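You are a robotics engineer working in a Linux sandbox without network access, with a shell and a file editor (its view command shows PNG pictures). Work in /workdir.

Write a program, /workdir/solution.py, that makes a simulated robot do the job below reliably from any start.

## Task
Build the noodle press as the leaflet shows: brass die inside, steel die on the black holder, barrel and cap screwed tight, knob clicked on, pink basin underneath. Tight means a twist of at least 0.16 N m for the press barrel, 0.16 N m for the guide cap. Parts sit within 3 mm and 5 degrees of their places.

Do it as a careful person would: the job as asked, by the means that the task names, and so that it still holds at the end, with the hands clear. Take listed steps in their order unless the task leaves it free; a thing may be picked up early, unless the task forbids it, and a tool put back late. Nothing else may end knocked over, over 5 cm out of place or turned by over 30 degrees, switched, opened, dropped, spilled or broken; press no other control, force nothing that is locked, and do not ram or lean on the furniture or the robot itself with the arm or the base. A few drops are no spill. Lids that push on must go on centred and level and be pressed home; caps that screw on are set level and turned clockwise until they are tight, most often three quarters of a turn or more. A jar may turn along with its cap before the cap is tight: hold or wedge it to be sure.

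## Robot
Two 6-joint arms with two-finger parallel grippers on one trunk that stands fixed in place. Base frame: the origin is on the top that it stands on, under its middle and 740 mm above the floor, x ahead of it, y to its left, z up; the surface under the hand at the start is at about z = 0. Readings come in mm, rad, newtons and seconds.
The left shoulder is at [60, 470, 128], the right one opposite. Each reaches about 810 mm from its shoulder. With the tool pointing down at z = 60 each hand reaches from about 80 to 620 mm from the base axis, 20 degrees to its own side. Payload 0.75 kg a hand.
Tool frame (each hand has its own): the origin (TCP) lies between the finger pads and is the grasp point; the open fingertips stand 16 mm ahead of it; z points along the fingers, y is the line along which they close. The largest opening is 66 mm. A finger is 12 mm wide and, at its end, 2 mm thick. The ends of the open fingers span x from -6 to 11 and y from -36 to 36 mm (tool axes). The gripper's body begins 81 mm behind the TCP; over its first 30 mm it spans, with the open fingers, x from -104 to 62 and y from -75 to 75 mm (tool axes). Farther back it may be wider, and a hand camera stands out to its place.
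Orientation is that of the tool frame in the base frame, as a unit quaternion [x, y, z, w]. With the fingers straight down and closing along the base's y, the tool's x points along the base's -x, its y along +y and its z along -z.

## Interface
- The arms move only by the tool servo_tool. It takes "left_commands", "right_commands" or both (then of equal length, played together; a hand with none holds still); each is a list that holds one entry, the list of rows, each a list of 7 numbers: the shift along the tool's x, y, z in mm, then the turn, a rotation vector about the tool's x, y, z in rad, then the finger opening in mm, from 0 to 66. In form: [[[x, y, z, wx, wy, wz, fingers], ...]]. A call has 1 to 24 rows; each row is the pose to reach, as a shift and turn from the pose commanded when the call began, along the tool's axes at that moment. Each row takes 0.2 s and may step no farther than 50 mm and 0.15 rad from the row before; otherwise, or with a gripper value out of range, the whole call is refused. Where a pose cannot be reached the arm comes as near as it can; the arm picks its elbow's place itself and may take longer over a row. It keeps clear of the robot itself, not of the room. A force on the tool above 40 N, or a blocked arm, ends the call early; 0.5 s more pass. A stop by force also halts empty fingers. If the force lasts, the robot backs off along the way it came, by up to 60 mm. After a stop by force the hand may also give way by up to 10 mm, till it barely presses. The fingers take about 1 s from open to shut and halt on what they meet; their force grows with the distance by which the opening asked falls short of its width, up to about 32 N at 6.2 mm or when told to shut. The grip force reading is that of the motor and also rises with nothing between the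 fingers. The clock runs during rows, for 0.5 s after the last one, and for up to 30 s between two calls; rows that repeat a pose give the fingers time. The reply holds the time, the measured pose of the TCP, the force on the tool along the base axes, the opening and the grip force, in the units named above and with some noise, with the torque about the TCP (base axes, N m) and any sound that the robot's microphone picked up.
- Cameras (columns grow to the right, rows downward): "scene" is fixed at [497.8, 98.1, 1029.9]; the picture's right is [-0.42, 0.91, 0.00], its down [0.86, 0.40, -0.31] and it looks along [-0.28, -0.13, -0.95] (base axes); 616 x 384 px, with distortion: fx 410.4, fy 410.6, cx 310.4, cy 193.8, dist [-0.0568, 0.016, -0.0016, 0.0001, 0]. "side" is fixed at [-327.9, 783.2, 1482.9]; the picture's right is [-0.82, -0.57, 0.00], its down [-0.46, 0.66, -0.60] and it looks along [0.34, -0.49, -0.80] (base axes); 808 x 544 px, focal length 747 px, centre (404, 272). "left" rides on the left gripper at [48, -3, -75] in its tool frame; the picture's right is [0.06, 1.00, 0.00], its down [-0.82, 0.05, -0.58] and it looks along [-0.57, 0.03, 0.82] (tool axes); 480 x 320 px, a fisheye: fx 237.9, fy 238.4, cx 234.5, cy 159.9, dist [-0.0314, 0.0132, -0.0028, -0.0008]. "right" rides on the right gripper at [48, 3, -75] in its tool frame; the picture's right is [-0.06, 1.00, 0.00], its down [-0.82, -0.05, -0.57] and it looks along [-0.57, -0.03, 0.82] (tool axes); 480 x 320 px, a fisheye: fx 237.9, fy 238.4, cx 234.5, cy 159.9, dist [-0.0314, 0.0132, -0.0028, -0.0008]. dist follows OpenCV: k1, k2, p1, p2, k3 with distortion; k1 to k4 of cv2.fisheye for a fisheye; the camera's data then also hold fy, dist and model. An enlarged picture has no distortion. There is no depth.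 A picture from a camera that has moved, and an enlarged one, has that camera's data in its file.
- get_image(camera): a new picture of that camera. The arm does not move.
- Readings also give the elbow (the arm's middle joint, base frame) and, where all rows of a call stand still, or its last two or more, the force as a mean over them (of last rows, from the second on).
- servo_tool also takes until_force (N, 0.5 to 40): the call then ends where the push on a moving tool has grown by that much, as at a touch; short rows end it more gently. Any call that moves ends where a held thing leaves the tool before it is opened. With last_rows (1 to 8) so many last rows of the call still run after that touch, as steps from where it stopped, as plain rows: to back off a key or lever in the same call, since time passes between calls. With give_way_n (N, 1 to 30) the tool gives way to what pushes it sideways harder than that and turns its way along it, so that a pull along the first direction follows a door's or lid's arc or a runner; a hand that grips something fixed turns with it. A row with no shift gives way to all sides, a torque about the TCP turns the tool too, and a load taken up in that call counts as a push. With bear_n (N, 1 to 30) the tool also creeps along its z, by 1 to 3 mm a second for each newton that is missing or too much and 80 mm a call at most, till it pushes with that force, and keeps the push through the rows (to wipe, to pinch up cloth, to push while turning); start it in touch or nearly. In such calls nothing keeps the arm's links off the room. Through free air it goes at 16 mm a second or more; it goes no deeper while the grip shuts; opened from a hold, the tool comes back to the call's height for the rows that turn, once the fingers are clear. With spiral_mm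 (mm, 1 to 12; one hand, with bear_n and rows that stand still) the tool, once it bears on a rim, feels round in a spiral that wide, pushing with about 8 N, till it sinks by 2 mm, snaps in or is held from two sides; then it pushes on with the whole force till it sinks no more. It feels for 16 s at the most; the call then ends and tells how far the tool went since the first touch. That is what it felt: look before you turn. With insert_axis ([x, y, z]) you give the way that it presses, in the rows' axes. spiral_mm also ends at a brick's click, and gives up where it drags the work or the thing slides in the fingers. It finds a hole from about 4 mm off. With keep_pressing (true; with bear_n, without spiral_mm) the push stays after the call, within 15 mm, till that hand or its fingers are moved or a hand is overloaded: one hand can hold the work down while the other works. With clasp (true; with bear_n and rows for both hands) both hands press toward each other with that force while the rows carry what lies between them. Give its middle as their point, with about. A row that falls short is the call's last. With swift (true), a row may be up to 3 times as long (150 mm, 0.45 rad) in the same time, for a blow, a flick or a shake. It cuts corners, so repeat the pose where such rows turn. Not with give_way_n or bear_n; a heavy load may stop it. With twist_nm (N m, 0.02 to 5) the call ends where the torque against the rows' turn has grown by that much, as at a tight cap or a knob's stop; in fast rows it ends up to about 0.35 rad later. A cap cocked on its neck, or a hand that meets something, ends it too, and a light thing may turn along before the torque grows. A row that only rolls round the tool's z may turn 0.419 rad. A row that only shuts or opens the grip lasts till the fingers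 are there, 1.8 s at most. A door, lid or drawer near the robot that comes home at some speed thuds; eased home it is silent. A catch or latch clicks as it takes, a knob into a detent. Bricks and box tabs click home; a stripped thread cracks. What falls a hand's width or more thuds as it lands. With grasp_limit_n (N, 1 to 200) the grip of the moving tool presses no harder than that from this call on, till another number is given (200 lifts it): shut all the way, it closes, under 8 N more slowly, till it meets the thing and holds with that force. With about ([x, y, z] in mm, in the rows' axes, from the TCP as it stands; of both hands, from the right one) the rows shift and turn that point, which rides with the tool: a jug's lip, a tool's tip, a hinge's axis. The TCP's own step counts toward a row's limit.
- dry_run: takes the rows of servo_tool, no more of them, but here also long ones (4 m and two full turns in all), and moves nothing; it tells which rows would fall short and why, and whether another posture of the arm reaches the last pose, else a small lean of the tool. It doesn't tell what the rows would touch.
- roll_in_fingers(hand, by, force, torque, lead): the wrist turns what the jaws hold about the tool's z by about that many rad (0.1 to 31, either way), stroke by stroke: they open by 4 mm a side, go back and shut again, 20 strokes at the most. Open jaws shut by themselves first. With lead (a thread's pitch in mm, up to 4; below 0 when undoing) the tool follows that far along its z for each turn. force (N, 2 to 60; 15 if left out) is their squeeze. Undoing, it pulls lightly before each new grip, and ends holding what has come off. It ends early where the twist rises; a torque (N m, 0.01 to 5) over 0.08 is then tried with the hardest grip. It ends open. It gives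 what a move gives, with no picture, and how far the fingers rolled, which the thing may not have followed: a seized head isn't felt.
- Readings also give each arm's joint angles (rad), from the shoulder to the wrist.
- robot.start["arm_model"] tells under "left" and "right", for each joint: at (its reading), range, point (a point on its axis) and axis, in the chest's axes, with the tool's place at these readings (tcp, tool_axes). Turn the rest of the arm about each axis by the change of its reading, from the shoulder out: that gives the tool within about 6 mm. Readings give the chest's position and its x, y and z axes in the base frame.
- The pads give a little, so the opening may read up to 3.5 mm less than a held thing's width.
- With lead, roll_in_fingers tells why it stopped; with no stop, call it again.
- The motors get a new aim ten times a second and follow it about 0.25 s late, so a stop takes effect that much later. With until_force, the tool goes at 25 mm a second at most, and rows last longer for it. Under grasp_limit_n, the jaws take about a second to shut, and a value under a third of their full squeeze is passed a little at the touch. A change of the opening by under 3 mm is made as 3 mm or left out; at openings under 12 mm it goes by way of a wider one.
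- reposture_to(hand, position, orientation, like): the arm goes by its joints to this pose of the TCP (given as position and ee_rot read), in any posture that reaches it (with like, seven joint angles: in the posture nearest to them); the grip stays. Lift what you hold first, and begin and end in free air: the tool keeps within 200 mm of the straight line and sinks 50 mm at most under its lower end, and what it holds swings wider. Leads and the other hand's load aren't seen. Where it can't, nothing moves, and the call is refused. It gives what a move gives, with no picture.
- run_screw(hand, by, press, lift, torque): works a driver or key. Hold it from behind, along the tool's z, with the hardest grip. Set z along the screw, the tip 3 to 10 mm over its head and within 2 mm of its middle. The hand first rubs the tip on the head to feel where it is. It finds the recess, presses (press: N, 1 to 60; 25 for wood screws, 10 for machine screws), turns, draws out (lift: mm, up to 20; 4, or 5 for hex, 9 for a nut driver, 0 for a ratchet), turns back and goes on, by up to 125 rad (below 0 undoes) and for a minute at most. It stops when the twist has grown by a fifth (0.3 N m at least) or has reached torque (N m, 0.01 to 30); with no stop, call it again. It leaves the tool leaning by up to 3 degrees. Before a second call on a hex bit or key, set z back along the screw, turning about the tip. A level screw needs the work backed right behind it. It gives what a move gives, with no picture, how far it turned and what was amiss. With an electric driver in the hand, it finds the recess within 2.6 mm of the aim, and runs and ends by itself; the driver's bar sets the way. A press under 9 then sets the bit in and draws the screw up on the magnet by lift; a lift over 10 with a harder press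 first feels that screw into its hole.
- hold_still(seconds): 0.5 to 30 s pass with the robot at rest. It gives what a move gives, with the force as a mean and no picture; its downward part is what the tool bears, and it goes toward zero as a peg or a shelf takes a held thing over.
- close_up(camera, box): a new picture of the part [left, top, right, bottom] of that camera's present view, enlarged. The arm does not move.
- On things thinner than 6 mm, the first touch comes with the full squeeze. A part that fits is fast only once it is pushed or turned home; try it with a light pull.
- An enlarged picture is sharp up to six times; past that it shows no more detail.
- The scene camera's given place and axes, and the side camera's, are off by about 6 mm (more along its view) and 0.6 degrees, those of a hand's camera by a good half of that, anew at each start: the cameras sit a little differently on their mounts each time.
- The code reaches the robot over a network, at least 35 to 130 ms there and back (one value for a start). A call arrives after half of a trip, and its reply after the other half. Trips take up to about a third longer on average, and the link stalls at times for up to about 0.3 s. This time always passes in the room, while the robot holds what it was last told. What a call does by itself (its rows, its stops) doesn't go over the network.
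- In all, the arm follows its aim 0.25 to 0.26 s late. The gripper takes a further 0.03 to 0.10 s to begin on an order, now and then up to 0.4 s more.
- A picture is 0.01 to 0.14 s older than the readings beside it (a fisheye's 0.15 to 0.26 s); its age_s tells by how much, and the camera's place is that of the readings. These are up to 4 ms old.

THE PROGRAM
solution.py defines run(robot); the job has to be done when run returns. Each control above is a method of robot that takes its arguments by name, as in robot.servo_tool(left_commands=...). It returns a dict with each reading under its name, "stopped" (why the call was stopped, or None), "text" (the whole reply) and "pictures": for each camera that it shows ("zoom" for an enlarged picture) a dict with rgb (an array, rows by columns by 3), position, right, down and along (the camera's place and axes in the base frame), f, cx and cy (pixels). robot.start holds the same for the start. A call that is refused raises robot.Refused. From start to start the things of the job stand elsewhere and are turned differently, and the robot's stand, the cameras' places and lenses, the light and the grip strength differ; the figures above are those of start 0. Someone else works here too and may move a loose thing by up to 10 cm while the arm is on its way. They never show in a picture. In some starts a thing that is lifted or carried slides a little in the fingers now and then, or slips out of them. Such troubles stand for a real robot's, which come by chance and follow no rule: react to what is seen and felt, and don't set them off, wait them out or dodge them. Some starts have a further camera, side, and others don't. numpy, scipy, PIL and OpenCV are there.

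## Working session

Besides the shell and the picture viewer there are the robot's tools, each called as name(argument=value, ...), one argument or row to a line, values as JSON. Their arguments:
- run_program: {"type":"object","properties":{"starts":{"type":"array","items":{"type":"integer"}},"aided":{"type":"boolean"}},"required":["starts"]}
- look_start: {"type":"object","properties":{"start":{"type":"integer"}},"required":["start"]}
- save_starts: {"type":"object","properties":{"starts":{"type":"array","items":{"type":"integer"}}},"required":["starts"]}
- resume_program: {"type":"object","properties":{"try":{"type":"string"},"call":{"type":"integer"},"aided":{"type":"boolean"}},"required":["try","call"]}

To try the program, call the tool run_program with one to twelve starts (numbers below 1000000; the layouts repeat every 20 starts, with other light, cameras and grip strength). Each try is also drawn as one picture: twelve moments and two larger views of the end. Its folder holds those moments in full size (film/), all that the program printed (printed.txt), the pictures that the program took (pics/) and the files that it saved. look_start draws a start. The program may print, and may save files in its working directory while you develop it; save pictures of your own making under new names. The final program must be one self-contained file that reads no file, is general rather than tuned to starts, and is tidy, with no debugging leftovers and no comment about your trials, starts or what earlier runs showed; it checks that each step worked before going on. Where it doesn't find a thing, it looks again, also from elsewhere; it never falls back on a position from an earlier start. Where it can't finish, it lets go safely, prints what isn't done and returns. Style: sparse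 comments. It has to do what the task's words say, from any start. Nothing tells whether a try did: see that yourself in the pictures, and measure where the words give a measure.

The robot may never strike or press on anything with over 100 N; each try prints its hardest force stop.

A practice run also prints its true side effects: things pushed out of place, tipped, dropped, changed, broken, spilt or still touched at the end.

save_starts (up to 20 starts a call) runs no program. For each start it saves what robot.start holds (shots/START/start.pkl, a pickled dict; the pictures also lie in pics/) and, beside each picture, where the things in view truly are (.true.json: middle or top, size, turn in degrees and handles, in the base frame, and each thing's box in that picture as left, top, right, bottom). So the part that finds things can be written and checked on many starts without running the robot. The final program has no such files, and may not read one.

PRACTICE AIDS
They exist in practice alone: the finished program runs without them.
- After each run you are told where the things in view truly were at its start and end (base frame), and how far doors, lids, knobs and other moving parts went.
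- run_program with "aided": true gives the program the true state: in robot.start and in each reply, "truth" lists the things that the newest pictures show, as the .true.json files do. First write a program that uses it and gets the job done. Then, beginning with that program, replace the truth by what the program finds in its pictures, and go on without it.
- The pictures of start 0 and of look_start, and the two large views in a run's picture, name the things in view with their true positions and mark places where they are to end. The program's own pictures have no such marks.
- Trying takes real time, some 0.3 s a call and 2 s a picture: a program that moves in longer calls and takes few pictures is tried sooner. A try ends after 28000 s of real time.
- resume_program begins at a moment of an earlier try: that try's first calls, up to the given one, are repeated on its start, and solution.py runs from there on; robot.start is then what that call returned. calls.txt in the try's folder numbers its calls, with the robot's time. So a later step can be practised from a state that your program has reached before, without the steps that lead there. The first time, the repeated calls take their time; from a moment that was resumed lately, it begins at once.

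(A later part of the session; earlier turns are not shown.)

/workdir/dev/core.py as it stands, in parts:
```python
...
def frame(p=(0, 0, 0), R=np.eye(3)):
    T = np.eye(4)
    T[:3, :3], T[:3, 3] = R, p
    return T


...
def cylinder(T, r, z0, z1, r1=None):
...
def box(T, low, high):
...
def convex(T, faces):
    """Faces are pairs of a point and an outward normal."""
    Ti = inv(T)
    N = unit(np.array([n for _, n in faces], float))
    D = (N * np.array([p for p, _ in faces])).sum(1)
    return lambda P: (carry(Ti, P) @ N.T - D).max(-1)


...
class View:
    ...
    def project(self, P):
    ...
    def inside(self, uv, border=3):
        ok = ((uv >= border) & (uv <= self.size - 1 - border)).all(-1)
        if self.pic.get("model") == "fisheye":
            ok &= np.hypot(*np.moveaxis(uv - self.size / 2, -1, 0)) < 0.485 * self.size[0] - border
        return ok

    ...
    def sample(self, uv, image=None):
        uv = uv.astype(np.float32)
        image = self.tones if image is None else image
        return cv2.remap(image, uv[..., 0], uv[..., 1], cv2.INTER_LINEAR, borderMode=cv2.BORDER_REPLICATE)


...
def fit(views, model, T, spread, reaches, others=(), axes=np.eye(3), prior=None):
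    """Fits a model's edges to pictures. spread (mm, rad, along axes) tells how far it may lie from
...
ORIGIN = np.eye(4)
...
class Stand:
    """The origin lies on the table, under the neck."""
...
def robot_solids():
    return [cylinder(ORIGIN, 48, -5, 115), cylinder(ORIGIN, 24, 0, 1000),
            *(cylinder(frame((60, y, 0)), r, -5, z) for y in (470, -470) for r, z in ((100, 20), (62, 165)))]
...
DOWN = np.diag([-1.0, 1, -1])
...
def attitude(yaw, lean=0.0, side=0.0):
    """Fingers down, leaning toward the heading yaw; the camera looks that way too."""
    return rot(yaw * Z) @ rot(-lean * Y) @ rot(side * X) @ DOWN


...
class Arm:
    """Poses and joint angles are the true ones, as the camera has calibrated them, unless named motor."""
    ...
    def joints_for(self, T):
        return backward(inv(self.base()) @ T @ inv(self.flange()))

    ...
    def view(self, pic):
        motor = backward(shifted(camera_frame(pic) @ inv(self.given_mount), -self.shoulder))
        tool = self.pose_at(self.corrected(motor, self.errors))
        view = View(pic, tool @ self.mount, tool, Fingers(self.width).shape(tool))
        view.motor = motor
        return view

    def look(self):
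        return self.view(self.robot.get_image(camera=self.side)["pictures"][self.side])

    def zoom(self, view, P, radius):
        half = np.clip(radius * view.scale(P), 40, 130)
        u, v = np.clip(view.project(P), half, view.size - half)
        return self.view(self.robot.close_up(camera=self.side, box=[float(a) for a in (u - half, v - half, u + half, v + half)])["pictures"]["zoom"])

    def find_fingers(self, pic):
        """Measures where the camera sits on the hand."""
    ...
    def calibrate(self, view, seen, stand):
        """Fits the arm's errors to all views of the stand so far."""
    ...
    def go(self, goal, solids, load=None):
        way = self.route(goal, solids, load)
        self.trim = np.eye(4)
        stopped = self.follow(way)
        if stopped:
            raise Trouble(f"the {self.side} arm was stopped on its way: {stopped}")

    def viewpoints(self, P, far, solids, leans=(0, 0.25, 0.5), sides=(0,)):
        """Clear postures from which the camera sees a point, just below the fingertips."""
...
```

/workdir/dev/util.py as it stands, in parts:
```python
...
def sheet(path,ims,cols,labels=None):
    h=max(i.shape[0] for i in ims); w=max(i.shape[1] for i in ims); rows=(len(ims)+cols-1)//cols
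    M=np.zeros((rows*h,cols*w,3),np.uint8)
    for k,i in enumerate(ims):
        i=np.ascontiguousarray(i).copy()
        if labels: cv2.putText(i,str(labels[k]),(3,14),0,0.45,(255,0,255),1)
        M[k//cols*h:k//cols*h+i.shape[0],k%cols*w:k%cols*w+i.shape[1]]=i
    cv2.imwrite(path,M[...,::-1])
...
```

```bash
cd /workdir && cat src/d_arm.py
```

```text
# ---------------------------------------------------------------- arms

DOWN = np.diag([-1.0, 1, -1])
LOW = np.array([-0.95, -1.75, 0.5, -2.95, 0.25, -2.95])
HIGH = np.array([1.315, 1.18, 3.0, 2.95, 2.15, 2.95])
FRICTION = np.array([0.004, 0.011, 0.011, 0.009, 0.006, 0.009])


def attitude(yaw, lean=0.0, side=0.0):
    """Fingers down, leaning toward the heading yaw; the camera looks that way too."""
    return rot(yaw * Z) @ rot(-lean * Y) @ rot(side * X) @ DOWN


def spin(axis, a):
    return Rotation.from_rotvec(np.multiply.outer(np.ravel(a), axis)).as_matrix().reshape(np.shape(a) + (3, 3))


def forward(q):
    """The tool's poses and the elbow's places, from the shoulder."""
    upper = spin(Z, q[..., 0]) @ spin(Y, q[..., 1])
    fore = upper @ spin(Y, q[..., 2])
    elbow = upper @ [59.55, 0, 300]
    T = np.tile(np.eye(4), q.shape[:-1] + (1, 1))
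    T[..., :3, :3] = fore @ spin(Z, q[..., 3]) @ spin(Y, q[..., 4]) @ spin(Z, q[..., 5])
    T[..., :3, 3] = elbow + 300 * fore[..., 2] + 199.7 * T[..., :3, 2]
    return T, elbow


def backward(T):
    """The joint angles; out of reach the elbow comes out straight."""
    x, y, z = np.moveaxis(T[..., :3, 3] - 199.7 * T[..., :3, 2], -1, 0)
    upper, kink = np.hypot(59.55, 300), np.arctan2(59.55, 300)
    bend = np.arccos(np.clip((x * x + y * y + z * z - upper ** 2 - 300 ** 2) / (600 * upper), -1, 1))
    waist = np.arctan2(y, x)
    shoulder = np.arctan2(np.hypot(x, y), z) - np.arctan2(300 * np.sin(bend), upper + 300 * np.cos(bend)) - kink
    M = np.swapaxes(spin(Z, waist) @ spin(Y, shoulder + bend + kink), -1, -2) @ T[..., :3, :3]
    return np.stack([waist, shoulder, bend + kink, np.arctan2(M[..., 1, 2], M[..., 0, 2]),
                     np.arccos(np.clip(M[..., 2, 2], -1, 1)), np.arctan2(M[..., 2, 1], -M[..., 2, 0])], -1)


def between(A, B, n):
    d, w = B[:3, 3] - A[:3, 3], rotvec(B @ inv(A))
    return np.array([frame(A[:3, 3] + k * d, rot(k * w) @ A[:3, :3]) for k in np.arange(1, n + 1) / n])


def gap(A, B):
    return np.linalg.norm(B[:3, 3] - A[:3, 3]), np.linalg.norm(rotvec(B @ inv(A)))


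def hand_balls(width):
    """Balls (x, y, z, radius) that cover the hand."""
    balls = []
    for z in (16, 8, 0, -10, -22, -36, -50, -64):
        k = 16 - z
        balls += [(x, s * (width / 2 + y), z, 1 + k / 14) for s in (1, -1) for x in (-1.2 - 0.36 * k, 4, 9.6 + 0.2 * k) for y in (0.1 * k, 2 + 0.44 * k)]
    balls += [(x, y, z, 20) for x in (-18, 18) for y in np.linspace(-62, 62, 6) for z in (-92, -112)]
    balls += [(x, y, z, 20) for x in (-50, -76, -102) for y in (-15, 15) for z in (-110, -135)]
    balls += [(52, 0, -80, 22), (45, 0, -105, 22)] + [(0, 0, z, 42) for z in (-140, -170, -200)]
    return np.array(balls)


class Arm:
    """Poses and joint angles are the true ones, as the camera has calibrated them, unless named motor."""

    def __init__(self, robot, side):
        self.robot, self.side = robot, side
        self.shoulder = np.array([60, 470 if side == "left" else -470, 128.0])
        self.errors, self.trim, self.sightings = np.zeros(21), np.eye(4), []
        self.read(robot.start)
        self.aim, self.opening, self.held = self.motor_pose, 66.0, None
        self.usual = self.motor
        self.band = np.array([-FRICTION, FRICTION]) - [0, 0.004, 0, 0, 0, 0]
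        self.given_mount = inv(self.motor_pose) @ camera_frame(robot.start["pictures"][side])
        self.mount = self.given_mount

    def read(self, reply):
        self.reply, self.width = reply, reply[self.side + "_gripper_width"]
        self.motor_pose = frame(reply[self.side + "_position"], Rotation.from_quat(reply[self.side + "_ee_rot"]).as_matrix())
        self.motor = backward(shifted(self.motor_pose, -self.shoulder))

    def corrected(self, motor, errors):
        return motor + errors[:6] + errors[6:12] * (motor - self.usual)

    def motor_for(self, q):
        return (q - self.errors[:6] + self.errors[6:12] * self.usual) / (1 + self.errors[6:12])

    def room(self, q):
        """How far a posture keeps from the joints' limits."""
        motor = self.motor_for(q) * [-np.sign(self.shoulder[1]), 1, 1, 1, 1, 1]
        return np.minimum(motor - LOW, HIGH - motor).min(-1)

    def base(self):
        return self.trim @ frame(self.shoulder + self.errors[12:15])

    def flange(self):
        return frame(self.errors[15:18], rot(self.errors[18:]))

    def pose_at(self, q):
        return self.base() @ forward(q)[0] @ self.flange()

    def joints_for(self, T):
        return backward(inv(self.base()) @ T @ inv(self.flange()))

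    @property
    def joints(self):
        return self.corrected(self.motor, self.errors)

    @property
    def pose(self):
        return self.pose_at(self.joints)

    def bearing(self, P):
        return np.arctan2(*(P - self.shoulder)[1::-1])

    # --- seeing

    def view(self, pic):
        motor = backward(shifted(camera_frame(pic) @ inv(self.given_mount), -self.shoulder))
        tool = self.pose_at(self.corrected(motor, self.errors))
        view = View(pic, tool @ self.mount, tool, Fingers(self.width).shape(tool))
        view.motor = motor
        return view

    def look(self):
        return self.view(self.robot.get_image(camera=self.side)["pictures"][self.side])

    def zoom(self, view, P, radius):
        half = np.clip(radius * view.scale(P), 40, 130)
        u, v = np.clip(view.project(P), half, view.size - half)
        return self.view(self.robot.close_up(camera=self.side, box=[float(a) for a in (u - half, v - half, u + half, v + half)])["pictures"]["zoom"])

    def find_fingers(self, pic):
        """Measures where the camera sits on the hand."""
        view, fingers = View(pic, self.given_mount), Fingers(self.width)
        T = slide(view, fingers, ORIGIN, (), 8)[0]
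        T, share = fit([view], fingers, T, [4, 4, 5, 0.004, 0.004, 0.004], [6, 5, 3, 2, 1, 0.5], prior=ORIGIN)
        if share > 0.8:
            self.mount = inv(T) @ self.given_mount
        return share > 0.8

    def calibrate(self, view, seen, stand):
        """Fits the arm's errors to all views of the stand so far."""
        self.sightings.append((view.motor, stand @ inv(seen) @ view.T))
        motors, cameras = map(np.array, zip(*self.sightings))
        spread = np.repeat([0.04, 0.008, 10, 0.8, 0.004], [6, 6, 3, 3, 3])
        spread[14] = 1.5

        def misfit(x):
            e = x * spread
            T = frame(self.shoulder + e[12:15]) @ forward(self.corrected(motors, e))[0] @ frame(e[15:18], rot(e[18:])) @ self.mount
            turn = Rotation.from_matrix(T[:, :3, :3] @ np.swapaxes(cameras[:, :3, :3], 1, 2)).as_rotvec()
            miss = (T - cameras)[:, :3, 3] + np.cross(turn, carry(stand, Stand.middle) - cameras[:, :3, 3])
            return np.r_[miss.ravel() / 0.5, turn.ravel() / 0.003, x]

        x = self.errors / spread
        for _ in range(4):
            r = misfit(x)
            J = np.stack([(misfit(x + 1e-4 * e) - r) / 1e-4 for e in np.eye(len(x))], 1)
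            w = 1 / (1 + (r / 4) ** 2) if len(motors) > 4 else np.ones(len(r))
            x = x - np.linalg.solve((J.T * w) @ J, (J.T * w) @ r)
        self.errors, self.trim = x * spread, np.eye(4)

    # --- moving

    def rows(self, aims):
        return {self.side + "_commands": [[[*map(float, D[:3, 3]), *map(float, rotvec(D)), self.opening] for D in inv(self.aim) @ np.array(aims)]]}

    def send(self, aims, opening=None, **options):
        """Plays motor poses as rows. Returns why the call was stopped, or None."""
        self.opening = self.opening if opening is None else float(opening)
        far, angle = gap(self.aim, aims[0])
        aims = [*between(self.aim, aims[0], int(max(far / 45, angle / 0.14)) + 1), *aims[1:]][:24]
        reply = self.robot.servo_tool(**self.rows(aims), **options)
        self.read(reply)
        stopped = reply["stopped"] or ("out of reach" if "out of reach" in reply["text"] else None)
        self.aim = self.motor_pose if stopped else aims[-1]
        return stopped

    def reaches(self, path):
        aims = frame(self.shoulder) @ forward(self.motor_for(np.array(path)))[0]
        return "fall short" not in self.robot.dry_run(**self.rows(aims))["text"]

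    def follow(self, path, rest=True, **options):
        """Follows joint angles row by row, leading each joint by its friction."""
        motors = self.motor_for(np.array(path))
        middle, half = self.band.mean(0), (self.band[1] - self.band[0]) / 2
        push, pushes = np.zeros(6), []
        for step in np.diff([self.motor, *motors], axis=0):
            push = np.clip(push + step / 0.001, -1, 1)
            pushes.append(push)
        aims = list(motors + middle + half * np.array(pushes))
        if rest:
            aims += [aims[-1], aims[-1], motors[-1] + middle]
        aims = list(frame(self.shoulder) @ forward(np.array(aims))[0])
        while aims:
            stopped = self.send(aims[:22], **options)
            if stopped:
                return stopped
            aims = aims[22:]
        if rest and not options:
            short = np.clip(motors[-1] - self.motor, -0.008, 0.008) * 0.6
            self.band += [short * (push < -0.9), short * (push > 0.9)]
            self.band[1] = np.maximum(self.band[1], self.band[0] + 0.002)

    def paced(self, corners, step=30):
        """Rows along straight lines in joint space, with a soft start and end."""
        dense = np.vstack([np.linspace(a, b, 40) for a, b in zip(corners, corners[1:])])
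        T = forward(dense)[0]
        turn = Rotation.from_matrix(T[1:, :3, :3] @ np.swapaxes(T[:-1, :3, :3], 1, 2)).magnitude()
        cost = np.max([np.linalg.norm(np.diff(T[:, :3, 3], axis=0), axis=1) / step, turn / 0.105,
                       np.abs(np.diff(dense, axis=0)).max(1) / 0.14], axis=0)
        s = np.r_[0, np.cumsum(cost + 1e-9)]
        n = int(s[-1]) + 3
        speed = np.minimum(1, np.minimum(np.arange(n) + 1, n - np.arange(n)) / 2.5)
        at = np.cumsum(speed) / speed.sum() * s[-1]
        return np.stack([np.interp(at, s, column) for column in dense.T], 1)

    def straight(self, T, step=12, **options):
        far, angle = gap(self.pose, T)
        path = self.joints_for(between(self.pose, T, int(max(far / step, angle / 0.07)) + 1))
        if self.room(path).min() < -0.12 or np.abs(np.diff([self.joints, *path], axis=0)).max() > 0.6:
            raise Trouble(f"the {self.side} arm can't reach that far")
        return self.follow(path, **options)

    def settle(self, T, point=np.zeros(3), across=0.5, height=1.5, tries=8):
        """Steps up to a pose till a point of the tool's frame is in its place. The wrist, which has
        the least friction, takes the last steps."""
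        for _ in range(tries):
            miss, angle = carry(T, point) - carry(self.pose, point), gap(self.pose, T)[1]
            aside = np.hypot(*miss[:2])
            if aside < across and abs(miss[2]) < height and angle < 0.025:
                break
            if aside < 2.2 and abs(miss[2]) < height and angle < 0.016:
                J = ((self.pose_at(self.joints + 1e-4 * np.eye(6)[3:5]) - self.pose) @ np.r_[point, 1])[:, :2] / 1e-4
                step = np.linalg.solve(J @ J.T + 900 * np.eye(2), J @ miss[:2])
                aim = backward(shifted(self.aim, -self.shoulder)) + np.r_[0, 0, 0, step, 0]
                stopped = self.send([shifted(forward(aim)[0], self.shoulder)] * 2)
            else:
                stopped = self.straight(T)
            if stopped:
                return stopped

    def grip(self, opening, **options):
        self.send([self.aim] * 2, opening, **options)

    def clearance(self, q, solids, width=None, load=None):
        """How far the arm, and the balls of its load, stay from the solids at each posture."""
        T, elbow = forward(q)
        balls = hand_balls(self.width if width is None else width)
        balls = balls if load is None else np.vstack([balls, load])
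        P = balls[:, :3] @ np.swapaxes(T[..., :3, :3], -1, -2) + T[..., None, :3, 3]
        k = np.linspace(0, 1, 9)[1:, None]
        wrist = T[..., :3, 3] - 199.7 * T[..., :3, 2]
        P = np.concatenate([P, elbow[..., None, :] * k + wrist[..., None, :] * (1 - k)], -2)
        return (distance(solids, carry(self.base(), P)) - np.r_[balls[:, 3], np.full(8, 42)]).min(-1)

    def raised(self, q, height):
        T = shifted(self.pose_at(q), height * Z)
        wrist = carry(T, -199.7 * Z) - self.shoulder
        inward = max(0, np.hypot(*wrist[:2]) - np.sqrt(max(590 ** 2 - wrist[2] ** 2, 0)))
        return self.joints_for(shifted(T, -inward * unit(wrist * [1, 1, 0])))

    def route(self, goal, solids, load=None):
        """The shortest way by joints, lifted at either end as need be, that keeps well clear."""
        start, ways = self.joints, []
        for a, b in [(0, 0), *((a, b) for a in (0, 50, 120, 200, 300) for b in (0, 50, 120, 200, 300) if a or b)]:
            corners = [start, self.raised(start, a), self.raised(goal, b), goal]
            if self.room(np.array(corners[1:3])).min() > min(self.room(start), 0) - 0.02:
                ways.append(self.paced(corners))
        ends = self.clearance(np.array([start, goal]), solids, load=load)
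        best = None
        for way in sorted(ways, key=len):
            P = self.pose_at(np.array([start, *way]))[:, :3, 3]
            wanted = np.minimum(25, np.minimum(ends[0] + 0.3 * np.linalg.norm(P - P[0], axis=1), ends[1] + 0.3 * np.linalg.norm(P - P[-1], axis=1)))
            lack = (wanted[1:] - self.clearance(way, solids, load=load)).max()
            if best is None or lack < best[0]:
                best = lack, way
            if lack < 2:
                break
        if best is None or best[0] > 14:
            raise Trouble(f"the {self.side} arm has no clear way")
        return best[1]

    def go(self, goal, solids, load=None):
        way = self.route(goal, solids, load)
        self.trim = np.eye(4)
        stopped = self.follow(way)
        if stopped:
            raise Trouble(f"the {self.side} arm was stopped on its way: {stopped}")

    def viewpoints(self, P, far, solids, leans=(0, 0.25, 0.5), sides=(0,)):
        """Clear postures from which the camera sees a point, just below the fingertips."""
        R = np.array([attitude(self.bearing(P) + a, b, c) for a in np.arange(-2.4, 2.5, 0.3) for b in leans for c in sides])
        T = np.tile(np.eye(4), (len(R), 1, 1))
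        T[:, :3, :3], T[:, :3, 3] = R, P - R @ (self.mount[:3, 3] + far * np.array([-0.33, 0, 0.944]))
        q = self.joints_for(T)
        q = q[self.room(q) > 0.03]
        return q[self.clearance(q, solids) > 20] if len(q) else q
```

```bash
cd /workdir && cat dev/e6.py dev/util.py dev/c1.py dev/m1.py dev/rec.py dev/build.sh dev/calls.py
```

```text
import pickle, time
def ortho(view, centre, half, z, step):
    a = np.arange(-half, half + 0.01, step)
    P = np.stack([*np.meshgrid(centre[0] + a, centre[1] + a, indexing="ij"), np.full((len(a), len(a)), z)], -1)
    uv = view.project(P)
    return P, view.sample(uv), view.inside(uv)
def guess(view, c, half):
    P, t, ok = ortho(view, c, half, 84, 2)
    red = ((t[..., 1] > 0.5) & (t[..., 2] < 0.2) & ok).astype(np.float32)
    x, y = np.mgrid[-46:47:2, -46:47:2]; r = np.hypot(x, y)
    k = ((r > 24) & (r < 36)) * 1.0 - (r < 20) - ((r > 39) & (r < 45) & (x < 20))
    sc = cv2.filter2D(red, -1, k.astype(np.float32))
    return frame(P.reshape(-1, 3)[sc.argmax()] * [1, 1, 0])
def run(robot):
    L, R = Arm(robot, "left"), Arm(robot, "right")
    T = {t["name"]: t for t in robot.start["truth"]}
    log = []
    lf = np.array(T["leaflet"]["centre"])
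    solids = robot_solids() + [box(ORIGIN, (-900, -900, -100), (900, 900, 125)), convex(frame(lf * [1, 1, 0]), [((-110, 0, 0), (-1, 0, .45)), ((0, 0, 275), Z), ((0, 230, 0), Y), ((0, -230, 0), -Y)])]
    for A, sg in ((L, 1), (R, -1)):
        A.go(A.joints_for(frame((300, 450 * sg, 300), DOWN)), solids)
    S = None
    c = np.array([lf[0] - 250, 20, 0])
    for A, sg in ((R, -1), (L, 1)):
        done = []
        for k, far in enumerate((330, 280, 240, 220, 220, 220, 200)):
            Q = A.viewpoints(c + [0, -15, 40], far, solids, sides=(-.25, 0, .25) if k else (0,))
            Q = Q[np.abs(Q[:, 5]) < 1.6]
            if not len(Q): continue
            q = Q[np.argmax(np.linalg.norm((Q[:, None] - done) * [3, 2, 2, 1.5, 1.5, .7], axis=2).min(1))] if done else Q[np.abs(Q[:, 5]).argmin()]
            done.append(q); A.go(q, solids)
            v = A.look()
            G = guess(v, c, 120) if k == 0 else S
            seen, share = fit([v], Stand(), G, [20, 20, 15, .06, .06, .06], [16, 12, 8, 5, 3, 2] if k < 3 else [12, 8, 5, 3, 2])
            if S is None: S = frame(seen[:3, 3] * [1, 1, 0]); c = S[:3, 3]
            if share > .5: A.calibrate(v, seen, S)
            print(round(share, 2), end=" ")
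            log.append(("stand", A.side, v.pic, v.T, seen))
            if k >= 5:
                w = A.zoom(A.view(v.pic), c + 50 * Z, 110); log.append(("standz", A.side, w.pic, w.T, S))
        names = ("fine die", "coarse die", "guide cap", "wooden knob", "press plunger") if sg < 0 else ("press barrel", "noodle basin")
        for name in names:
            p = np.array(T[name]["centre"]); b = A.bearing(p)
            for lean, far in ((0, 240), (.8, 290)):
                Q = A.viewpoints(p, far, [*robot_solids(), box(ORIGIN, (-900, -900, -100), (900, 900, 105)), solids[-1]], (lean,))
                if not len(Q): continue
                try: A.go(Q[np.abs(Q[:, 5]).argmin()], solids)
                except Trouble as e: print(e); continue
                v = A.look(); w = A.zoom(v, p, max(T[name]["size"]) * .65)
                log.append((name, A.side, v.pic, v.T, frame(p))); log.append((name, A.side, w.pic, w.T, frame(p)))
        A.go(A.joints_for(frame((220, 420 * sg, 280), attitude(0, -.3))), solids)
        for g in (66, 45, 20):
            A.grip(g); A.grip(g); v = A.look(); log.append(("fingers", A.side, v.pic, inv(v.tool) @ v.T, A.width))
        A.grip(66)
    pickle.dump((T, S, log), open("log.pkl", "wb"))
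import sys,glob,pickle,json; sys.path.insert(0,'/workdir/dev')
from core import *
np.set_printoptions(suppress=True,linewidth=200,precision=2)
def overlay(view,model,T,others=(),k=1,crop=None,flip=False,size=None):
    E=visible_edges(view,model,T,others); im=view.rgb
    if crop:
        c=view.project(carry(T,model.middle)); h=crop*view.scale(carry(T,model.middle)); k=size/(2*h); o=c-h
        im=cv2.warpAffine(im,np.array([[k,0,-o[0]*k],[0,k,-o[1]*k]]),(size,size),flags=cv2.INTER_CUBIC)
    else: o=np.zeros(2)-.5+.5/k; im=cv2.resize(im,None,fx=k,fy=k,interpolation=cv2.INTER_CUBIC)
    im=np.ascontiguousarray(im)
    if len(E):
        sc=view.scale(carry(T,model.middle))
        P,uv,n,off,f=seek_edges(view,E,T,max(2,.8*sc))
        for u,g,ok in zip(uv,off,f):
            cv2.circle(im,tuple(int(round(x*8)) for x in (u-o)*k),8,(0,255,0) if ok and abs(g)<max(.9,.3*sc) else (0,80,255),-1,cv2.LINE_AA,3)
    return im[::-1,::-1] if flip else im
def sheet(path,ims,cols,labels=None):
    h=max(i.shape[0] for i in ims); w=max(i.shape[1] for i in ims); rows=(len(ims)+cols-1)//cols
    M=np.zeros((rows*h,cols*w,3),np.uint8)
    for k,i in enumerate(ims):
        i=np.ascontiguousarray(i).copy()
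        if labels: cv2.putText(i,str(labels[k]),(3,14),0,0.45,(255,0,255),1)
        M[k//cols*h:k//cols*h+i.shape[0],k%cols*w:k%cols*w+i.shape[1]]=i
    cv2.imwrite(path,M[...,::-1])
def loadpic(path):
    d=json.load(open(path+'.json')); d={k:(np.array(v) if isinstance(v,list) else v) for k,v in d.items()}
    d['rgb']=cv2.imread(path+'.png')[...,::-1].copy(); return d
class Replay:
    """plays back a recorded run"""
    class Refused(Exception): pass
    def __init__(s,d):
        s.d=d; s.log=pickle.load(open(d+'/calls.pkl','rb')); s.files=sorted(glob.glob(d+'/pics/*.png'),key=lambda f:(int(f.split('/')[-1].split('_')[0]),f)); s.n=0
        s.start=s.log[0][2]
        for k,p in s.start['pictures'].items(): p['rgb']=cv2.imread(f'{d}/pics/000_{k}.png')[...,::-1].copy()
        s.files=[f for f in s.files if '/000_' not in f]; i=0
        for name,kw,r in s.log[1:]:
            if isinstance(r,dict):
                for k,p in r['pictures'].items(): p['file']=s.files[i]; i+=1
    def reply(s,n):
        r=s.log[n][2]
        if isinstance(r,str): raise s.Refused(r)
        return {**r,'pictures':{k:{**p,'rgb':cv2.imread(p['file'])[...,::-1].copy()} for k,p in r['pictures'].items()}}
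    def __getattr__(s,name):
        def call(**kw):
            s.n+=1
            if s.n>=len(s.log) or s.log[s.n][0]!=name: raise SystemExit(f'replay ends at {s.n} {name}')
            return s.reply(s.n)
        return call
from util import *
out=[]
for d in sorted(glob.glob('runs/018*')):
    T,S,log=pickle.load(open(d+'/log.pkl','rb')); rb=Replay(d); views=[]
    for side in ('right','left'):
        A=Arm(rb,side); ok=A.find_fingers(rb.start['pictures'][side]); M0=A.mount@inv(A.given_mount)
        ok2=A.find_fingers([l for l in log if l[0]=='fingers' and l[1]==side][0][2]); M=A.mount@inv(A.given_mount)
        pre=[]; dz=[]
        for l in log:
            if l[1]!=side: continue
            if l[0]=='stand':
                v=A.view(l[2]); seen,sh=fit([v],Stand(),v.T@inv(l[3])@l[4],[20,20,15,.06,.06,.06],[3,2,1.5]); pre.append(np.linalg.norm(carry(seen,NECK)-carry(S,NECK))); A.calibrate(v,seen,S); last=inv(v.T)@seen
            if l[0]=='standz':
                v=A.view(l[2]); seen,sh=fit([v],Stand(),S,[20,20,15,.06,.06,.06],[3,2,1.5,1]); dz.append(carry(inv(v.T)@seen,NECK)-carry(last,NECK))
        res=[]
        for m,C in A.sightings: res.append(carry(A.pose_at(A.corrected(m,A.errors))@A.mount@inv(C)@S,NECK)-carry(S,NECK))
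        print(d[-7:],side[0],ok,ok2,inv(M0)[:3,3],(inv(M)-inv(M0))[:3,3],'pre',np.round(pre,1),'rms',np.sqrt(np.mean(np.square(res),0)),'mount',A.errors[15:18],A.errors[18:]/DEG,'zoom',np.mean(dz,0))
        for l in log:
            if l[1]==side and l[0]!='fingers': v=A.view(l[2]); views.append((l[0],side,l[2],v.T,v.tool))
        shift=A.errors[12:15]
    out.append((d,T,S,shift,views))
pickle.dump(out,open('dev/views.pkl','wb'))
from util import *
data=pickle.load(open('dev/views.pkl','rb'))
# rectify oblique zooms on the vertical plane through the part's axis
name=sys.argv[1]; h=float(sys.argv[2]); H=float(sys.argv[3]); ims=[]; k=480/max(2*h,H+16)
for d,T,S,shift,views in data:
    V=[View(p,Tc) for n,s,p,Tc,tool in views if n==name and 'model' not in p or n==name and p.get('model')!='fisheye']
    if len(V)<2: continue
    c=np.array(T[name]['centre'])*[1,1,0]+shift*[1,1,0]; v=V[-1]; u=unit(np.cross(c-v.eye,Z))
    a,z=np.meshgrid(np.arange(-h,h,1/k),np.arange(H+8,-8,-1/k)); im=v.sample(v.project(c+a[...,None]*u+z[...,None]*Z),v.rgb)
    for zz in range(0,int(H)+1,10): cv2.line(im,(0,int((H+8-zz)*k)),(12,int((H+8-zz)*k)),(0,255,0),1)
    ims.append(im)
sheet('v/a.png',ims[:6],3)
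import pickle, time
class Recorder:
    def __init__(s, robot):
        s.robot, s.start, s.Refused = robot, robot.start, robot.Refused
        s.log = [("start", {}, s.strip(robot.start))]
    def strip(s, r): return {**r, "pictures": {k: {a: b for a, b in p.items() if a != "rgb"} for k, p in r.get("pictures", {}).items()}}
    def __getattr__(s, name):
        def call(**kw):
            try: r = getattr(s.robot, name)(**kw)
            except s.Refused as e:
                s.log.append((name, kw, str(e))); raise
            s.log.append((name, kw, s.strip(r))); return r
        return call
_run = run
def run(robot):
    r = Recorder(robot)
    try: _run(r)
    finally: pickle.dump(r.log, open("calls.pkl", "wb"))
#!/bin/sh
# build.sh [extra dev files]: concatenates src into solution.py
cd /workdir; cat src/*.py > dev/core.py; cat src/*.py "$@" > solution.py
from util import *
d=sys.argv[1]; c=pickle.load(open(d+'/calls.pkl','rb'))
a,b=(int(sys.argv[2]),int(sys.argv[3])) if len(sys.argv)>3 else (len(c)-int(sys.argv[2]),len(c))
for i in range(a,min(b,len(c))):
    n,kw,r=c[i]
    side='left' if 'left_commands' in kw or kw.get('hand')=='left' else 'right'
    o={k:(np.round(v,2).tolist() if not isinstance(v,str) else v) for k,v in kw.items() if 'commands' not in k}
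    if side+'_commands' in kw: rows=kw[side+'_commands'][0]; o['rows']=(len(rows),np.round(rows[-1],2).tolist())
    print(i,n,side[0],o)
    if isinstance(r,str): print('   REFUSED',r); continue
    if side+'_position' in r:
        print('   t',r['t'],r[side+'_position'],'F',r[side+'_wrist_force'],'M',r[side+'_moment'],'w',r[side+'_gripper_width'],r[side+'_finger_force'],*( ['q',r[side+'_joint angles']] if 'q' in sys.argv else []))
        x=[l for l in r['text'].split('\n') if not l.startswith(('t:','left_','right_','chest','left joints','right joints'))]
        if x or r['stopped']: print('   >>',r['stopped'],'|',' / '.join(x)[:420])
    elif n=='dry_run': print('   ',r['text'][:400])
```

View /workdir/start0/pics/000_scene.png

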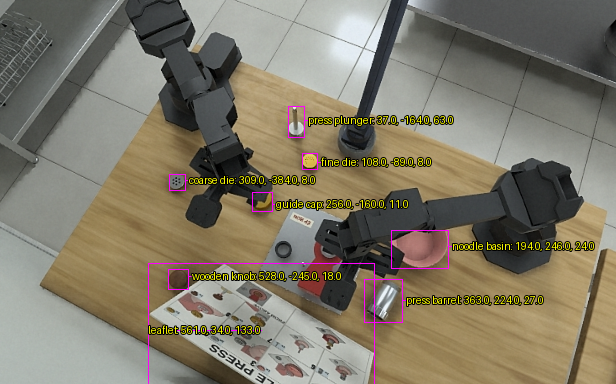

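View /workdir/start0/pics/000_side.png

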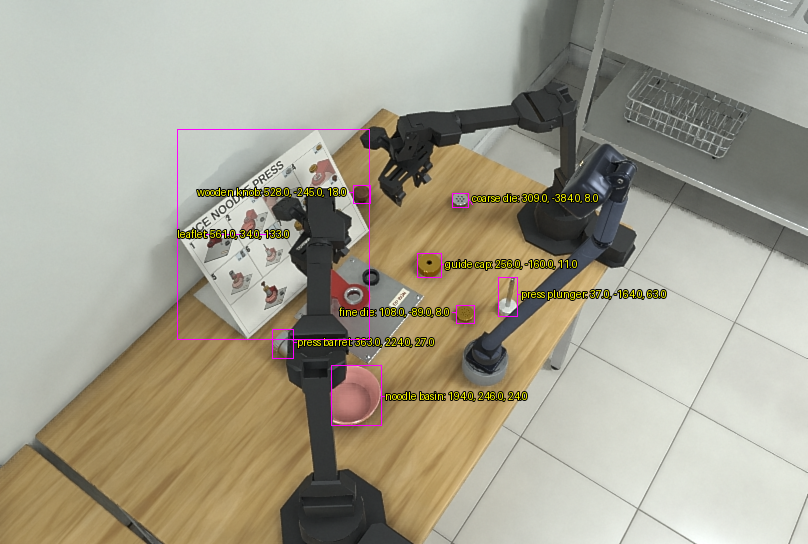

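```bash
cd /workdir && cat > dev/m0.py <<'E'
from util import *
data=pickle.load(open('dev/views.pkl','rb'))
for d,T,S,shift,views in data:
    print(d[-8:],shift,[(n[:3]+n[-2:],p.get('model','-')[:1],round(float(np.degrees(np.arccos(-tool[2,2]))))) for n,s,p,Tc,tool in views if not n.startswith('stand')])
L=pickle.load(open('dev/layouts.pkl','rb')); print(type(L)); 
t=L[0]; print(t if not isinstance(t,dict) else list(t.items())[:2])
E
python3 dev/m0.py
```

```text
_start10 [-0.05 12.42  0.27] [('finie', 'f', 0), ('finie', '-', 0), ('coaie', 'f', 0), ('coaie', '-', 0), ('guiap', 'f', 1), ('guiap', '-', 1), ('wooob', 'f', 1), ('wooob', '-', 1), ('preer', 'f', 1), ('preer', '-', 1), ('preer', 'f', 47), ('preer', '-', 47), ('preel', 'f', 1), ('preel', '-', 1), ('nooin', 'f', 0), ('nooin', '-', 0)]
_start13 [-10.22   0.56  -0.38] [('finie', 'f', 1), ('finie', '-', 1), ('coaie', 'f', 1), ('coaie', '-', 1), ('guiap', 'f', 1), ('guiap', '-', 1), ('wooob', 'f', 0), ('wooob', '-', 0), ('preer', 'f', 0), ('preer', '-', 0), ('preer', 'f', 46), ('preer', '-', 46), ('preel', 'f', 0), ('preel', '-', 0), ('nooin', 'f', 1), ('nooin', '-', 1)]
_start19 [-14.88   3.6   -0.12] [('finie', 'f', 1), ('finie', '-', 1), ('coaie', 'f', 1), ('coaie', '-', 1), ('guiap', 'f', 0), ('guiap', '-', 0), ('wooob', 'f', 1), ('wooob', '-', 1), ('preer', 'f', 1), ('preer', '-', 1), ('preer', 'f', 47), ('preer', '-', 47), ('preel', 'f', 1), ('preel', '-', 1), ('nooin', 'f', 1), ('nooin', '-', 1)]
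8_start2 [ 10.55 -16.79  -0.41] [('finie', 'f', 1), ('finie', '-', 1), ('coaie', 'f', 1), ('coaie', '-', 1), ('guiap', 'f', 1), ('guiap', '-', 1), ('wooob', 'f', 1), ('wooob', '-', 1), ('preer', 'f', 1), ('preer', '-', 1), ('preer', 'f', 47), ('preer', '-', 47), ('preel', 'f', 1), ('preel', '-', 1), ('nooin', 'f', 1), ('nooin', '-', 1)]
8_start4 [4.37 0.98 0.97] [('coaie', 'f', 0), ('coaie', '-', 0), ('guiap', 'f', 0), ('guiap', '-', 0), ('wooob', 'f', 2), ('wooob', '-', 2), ('preer', 'f', 1), ('preer', '-', 1), ('preer', 'f', 47), ('preer', '-', 47), ('preel', 'f', 1), ('preel', '-', 1), ('nooin', 'f', 1), ('nooin', '-', 1)]
8_start7 [ 11.1  -18.79   0.44] [('finie', 'f', 1), ('finie', '-', 1), ('coaie', 'f', 0), ('coaie', '-', 0), ('wooob', 'f', 1), ('wooob', '-', 1), ('preer', 'f', 2), ('preer', '-', 2), ('preer', 'f', 48), ('preer', '-', 48), ('preel', 'f', 1), ('preel', '-', 1), ('nooin', 'f', 1), ('nooin', '-', 1)]
<class 'dict'>
[('noodle basin', {'name': 'noodle basin', 'centre': [194.0, 246.0, 24.0], 'size': [140.0, 136.0, 47.0], 'yaw': -32.0, 'tilt': 0, 'foot_top_z': [0.0, 47.0]}), ('fine die', {'name': 'fine die', 'centre': [108.0, -89.0, 8.0], 'size': [42.0, 42.0, 15.0], 'yaw': -36.0, 'tilt': 0, 'foot_top_z': [0.0, 15.0]})]
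```

```bash
cd /workdir && cat > dev/e8.py <<'E'
import pickle, time
def ortho(view, centre, half, z, step):
    a = np.arange(-half, half + 0.01, step)
    P = np.stack([*np.meshgrid(centre[0] + a, centre[1] + a, indexing="ij"), np.full((len(a), len(a)), z)], -1)
    uv = view.project(P)
    return P, view.sample(uv), view.inside(uv)
def guess(view, c, half):
    P, t, ok = ortho(view, c, half, 84, 2)
    red = ((t[..., 1] > 0.5) & (t[..., 2] < 0.2) & ok).astype(np.float32)
    x, y = np.mgrid[-46:47:2, -46:47:2]; r = np.hypot(x, y)
    k = ((r > 24) & (r < 36)) * 1.0 - (r < 20) - ((r > 39) & (r < 45) & (x < 20))
    sc = cv2.filter2D(red, -1, k.astype(np.float32))
    return frame(P.reshape(-1, 3)[sc.argmax()] * [1, 1, 0])
def run(robot):
    L, R = Arm(robot, "left"), Arm(robot, "right")
    T = {t["name"]: t for t in robot.start["truth"]}
    log = []
    lf = np.array(T["leaflet"]["centre"])
    leaf = convex(frame(lf * [1, 1, 0]), [((-110, 0, 0), (-1, 0, .45)), ((0, 0, 275), Z), ((0, 230, 0), Y), ((0, -230, 0), -Y)])
    solids = robot_solids() + [box(ORIGIN, (-900, -900, -100), (900, 900, 125)), leaf]
    for A, sg in ((L, 1), (R, -1)):
        A.find_fingers(robot.start["pictures"][A.side])
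        A.go(A.joints_for(frame((300, 450 * sg, 300), DOWN)), solids)
    S = None
    c = np.array([lf[0] - 250, 20, 0])
    for A, sg in ((R, -1), (L, 1)):
        done = []
        for k, far in enumerate((330, 280, 240, 220, 220, 220)):
            Q = A.viewpoints(c + [0, -15, 40], far, solids, sides=(-.25, 0, .25) if k else (0,))
            Q = Q[np.abs(Q[:, 5]) < 1.6]
            if not len(Q): continue
            q = Q[np.argmax(np.linalg.norm((Q[:, None] - done) * [3, 2, 2, 1.5, 1.5, .7], axis=2).min(1))] if done else Q[np.abs(Q[:, 5]).argmin()]
            done.append(q); A.go(q, solids)
            v = A.look()
            G = guess(v, c, 120) if k == 0 else S
            seen, share = fit([v], Stand(), G, [20, 20, 15, .06, .06, .06], [16, 12, 8, 5, 3, 2] if k < 3 else [12, 8, 5, 3, 2])
            if S is None: S = frame(seen[:3, 3] * [1, 1, 0]); c = S[:3, 3]
            if share > .5: A.calibrate(v, seen, S)
        shift = A.errors[12:15] * [1, 1, 0]
        low = [*robot_solids(), box(ORIGIN, (-900, -900, -100), (900, 900, 10)), leaf, *Stand().solids(S)]
        low += [cylinder(frame(np.array(t["centre"]) * [1, 1, 0] + shift), max(t["size"][:2]) / 2 + 5, 0, t["size"][2]) for n, t in T.items() if n != "leaflet"]
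        names = ("fine die", "coarse die", "guide cap", "wooden knob", "press plunger") if sg < 0 else ("press barrel", "noodle basin")
        for name in names:
            p = np.array(T[name]["centre"]) + shift
            big = max(T[name]["size"])
            for lean, far in ((-.2, 130 + big), (.5, 130 + big), (1.0, 170 + big)):
                for more in (0, 40, 80):
                    Q = A.viewpoints(p, far + more, low, (lean,))
                    if len(Q): break
                if not len(Q): continue
                try: A.go(Q[np.abs(Q[:, 5]).argmin()], low)
                except Trouble as e: print(e); continue
                v = A.look(); w = A.zoom(v, p, big * .65)
                log.append((name, A.side, lean, v.pic, v.T, p)); log.append((name, A.side, lean, w.pic, w.T, p))
        A.go(A.joints_for(frame((220, 420 * sg, 280), attitude(0, -.3))), low)
    log.append(("scene", "", 0, robot.get_image(camera="scene")["pictures"]["scene"], None, None))
    pickle.dump((T, S, log), open("log.pkl", "wb"))
E
dev/build.sh dev/e8.py dev/rec.py
```

```text
(no output)
```

run_program(
  starts=[2,10,13,19],
  aided=true,
)

```text
start 2: the program ran to its end; ended at 187 s after 102 calls; force stops 0; side effects: none; picture: runs/019_start2/film.png
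truly, at the start (base frame, mm): noodle basin middle [166.0, 277.0, 24.0], turned 54.0 degrees; fine die middle [237.0, -256.0, 8.0], turned -46.0 degrees; coarse die middle [195.0, -329.0, 8.0], turned 96.0 degrees; press plunger middle [395.0, -408.0, 63.0], turned -138.0 degrees; press barrel middle [355.0, 160.0, 27.0], turned -172.0 degrees; guide cap middle [361.0, -208.0, 11.0], turned -104.0 degrees; wooden knob middle [186.0, -160.0, 18.0], turned 131.0 degrees; leaflet middle [531.0, 10.0, 133.0], turned -90.0 degrees
truly, at the end (base frame, mm): noodle basin middle [166.0, 277.0, 24.0], turned 54.0 degrees; fine die middle [237.0, -256.0, 8.0], turned -46.0 degrees; coarse die middle [195.0, -329.0, 8.0], turned 96.0 degrees; press plunger middle [395.0, -408.0, 63.0], turned -138.0 degrees; press barrel middle [355.0, 160.0, 27.0], turned -172.0 degrees; guide cap middle [361.0, -208.0, 11.0], turned -104.0 degrees; wooden knob middle [186.0, -160.0, 18.0], turned 131.0 degrees
the right arm has no clear way
the left arm was stopped on its way: out of reach

start 10: the program ran to its end; ended at 178 s after 95 calls; force stops 0; side effects: none; picture: runs/019_start10/film.png
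truly, at the start (base frame, mm): noodle basin middle [103.0, 213.0, 24.0], turned -13.0 degrees; fine die middle [254.0, -162.0, 8.0], turned -7.0 degrees; coarse die middle [362.0, -215.0, 8.0], turned -155.0 degrees; press plunger middle [329.0, -297.0, 63.0], turned 49.0 degrees; press barrel middle [302.0, 331.0, 27.0], turned -160.0 degrees; guide cap middle [173.0, -222.0, 11.0], turned 142.0 degrees; wooden knob middle [227.0, -350.0, 18.0], turned 125.0 degrees; leaflet middle [481.0, 60.0, 133.0], turned -90.0 degrees
truly, at the end (base frame, mm): noodle basin middle [103.0, 213.0, 24.0], turned -13.0 degrees; fine die middle [254.0, -162.0, 8.0], turned -7.0 degrees; coarse die middle [362.0, -215.0, 8.0], turned -155.0 degrees; press plunger middle [329.0, -297.0, 63.0], turned 49.0 degrees; press barrel middle [302.0, 331.0, 27.0], turned -160.0 degrees; guide cap middle [173.0, -222.0, 11.0], turned 142.0 degrees; wooden knob middle [227.0, -350.0, 18.0], turned 125.0 degrees
the right arm has no clear way
the right arm has no clear way

start 13: the program ran to its end; ended at 187 s after 106 calls; force stops 0; side effects: none; picture: runs/019_start13/film.png
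truly, at the start (base frame, mm): noodle basin middle [207.0, 296.0, 24.0], turned 96.0 degrees; fine die middle [206.0, -297.0, 8.0], turned -12.0 degrees; coarse die middle [255.0, -146.0, 8.0], turned -9.0 degrees; press plunger middle [336.0, -145.0, 63.0], turned -116.0 degrees; press barrel middle [377.0, 286.0, 27.0], turned -173.0 degrees; guide cap middle [485.0, -289.0, 11.0], turned 138.0 degrees; wooden knob middle [310.0, -262.0, 18.0], turned 44.0 degrees; leaflet middle [568.0, 41.0, 133.0], turned -94.0 degrees
truly, at the end (base frame, mm): noodle basin middle [207.0, 296.0, 24.0], turned 96.0 degrees; fine die middle [206.0, -297.0, 8.0], turned -12.0 degrees; coarse die middle [255.0, -146.0, 8.0], turned -9.0 degrees; press plunger middle [336.0, -145.0, 63.0], turned -116.0 degrees; press barrel middle [377.0, 286.0, 27.0], turned -173.0 degrees; guide cap middle [485.0, -289.0, 11.0], turned 138.0 degrees; wooden knob middle [310.0, -262.0, 18.0], turned 44.0 degrees

start 19: the program ran to its end; ended at 197 s after 111 calls; force stops 0; side effects: none; picture: runs/019_start19/film.png
truly, at the start (base frame, mm): noodle basin middle [222.0, 179.0, 24.0], turned 13.0 degrees; fine die middle [415.0, -243.0, 8.0], turned -147.0 degrees; coarse die middle [290.0, -287.0, 8.0], turned 138.0 degrees; press plunger middle [511.0, -353.0, 63.0], turned 85.0 degrees; press barrel middle [465.0, 286.0, 27.0], turned -76.0 degrees; guide cap middle [304.0, -191.0, 11.0], turned 124.0 degrees; wooden knob middle [346.0, -391.0, 18.0], turned -2.0 degrees; leaflet middle [561.0, -5.0, 133.0], turned -89.0 degrees
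truly, at the end (base frame, mm): noodle basin middle [222.0, 179.0, 24.0], turned 13.0 degrees; fine die middle [415.0, -243.0, 8.0], turned -147.0 degrees; coarse die middle [290.0, -287.0, 8.0], turned 138.0 degrees; press plunger middle [511.0, -353.0, 63.0], turned 85.0 degrees; press barrel middle [465.0, 286.0, 27.0], turned -76.0 degrees; guide cap middle [304.0, -191.0, 11.0], turned 124.0 degrees; wooden knob middle [346.0, -391.0, 18.0], turned -2.0 degrees
```

```bash
cd /workdir && cat > dev/m1.py <<'E'
from util import *
ims=[];lab=[]
names=sys.argv[1].split(',')
for name in names:
  for d in sorted(glob.glob('runs/019*'))[int(sys.argv[2]):int(sys.argv[3])]:
    T,S,log=pickle.load(open(d+'/log.pkl','rb'))
    for n,s,lean,p,Tc,c in log:
        if name in n and p.get('model')!='fisheye':
            ims.append(p['rgb'][::-1,::-1]); lab.append(f'{d[-2:]} {lean} {np.degrees(np.arccos(-Tc[2,2])):.0f}')
sheet('v/a.png',[cv2.resize(i,(400,400),interpolation=cv2.INTER_AREA) for i in ims],3,lab)
E
python3 dev/m1.py fine,coarse,cap 0 1
```

```text
(no output)
```

View /workdir/v/a.png

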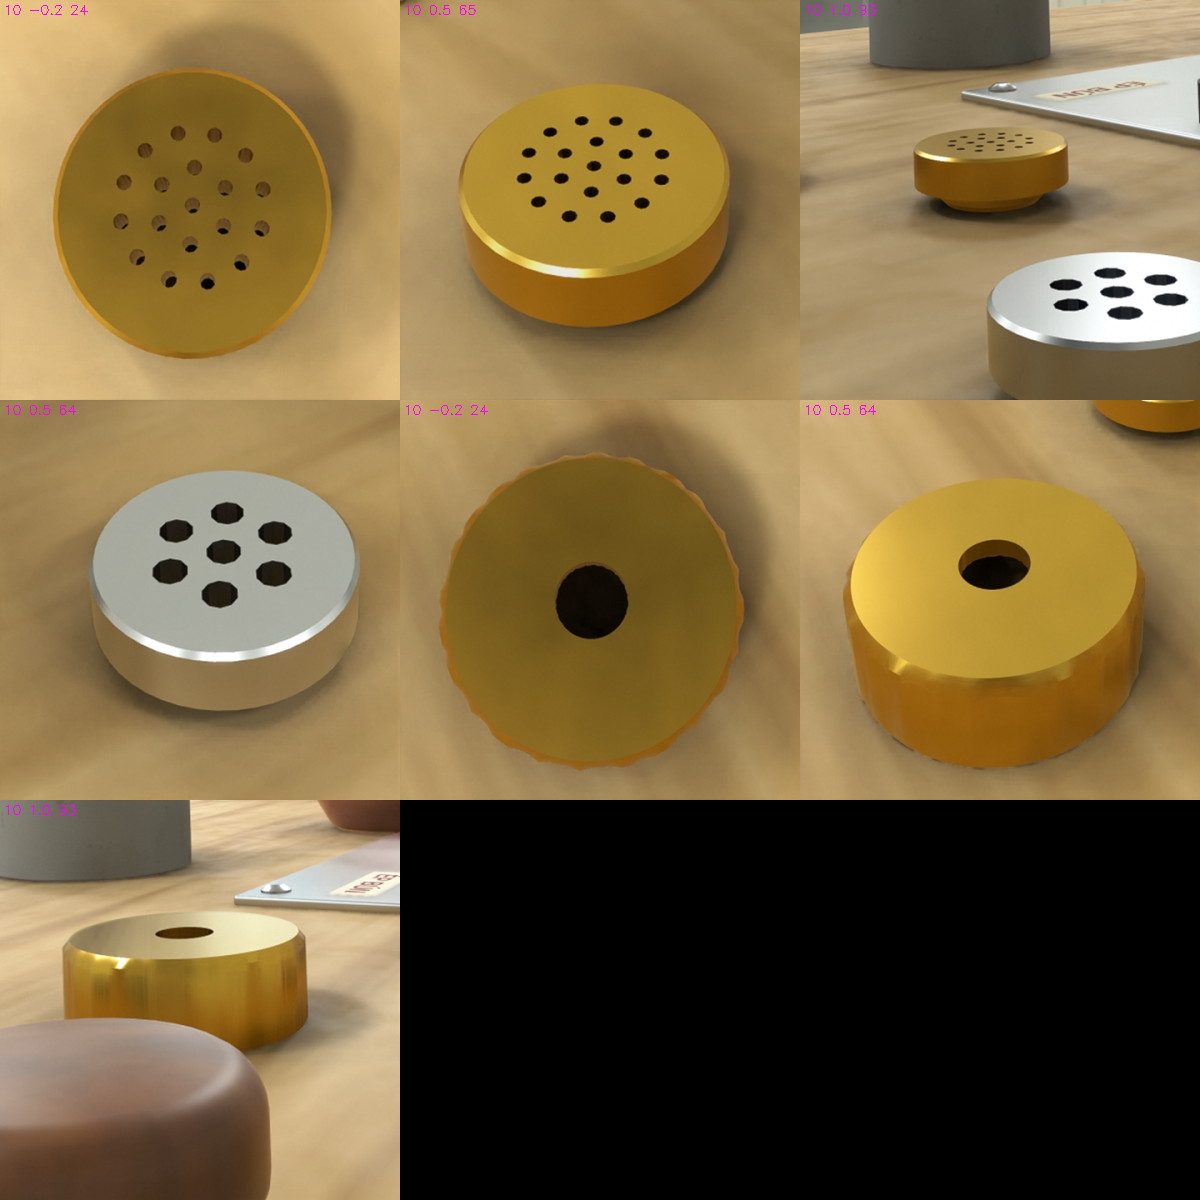

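```bash
cd /workdir && python3 dev/m1.py knob,plunger,barrel,basin 1 2
```

```text
(no output)
```

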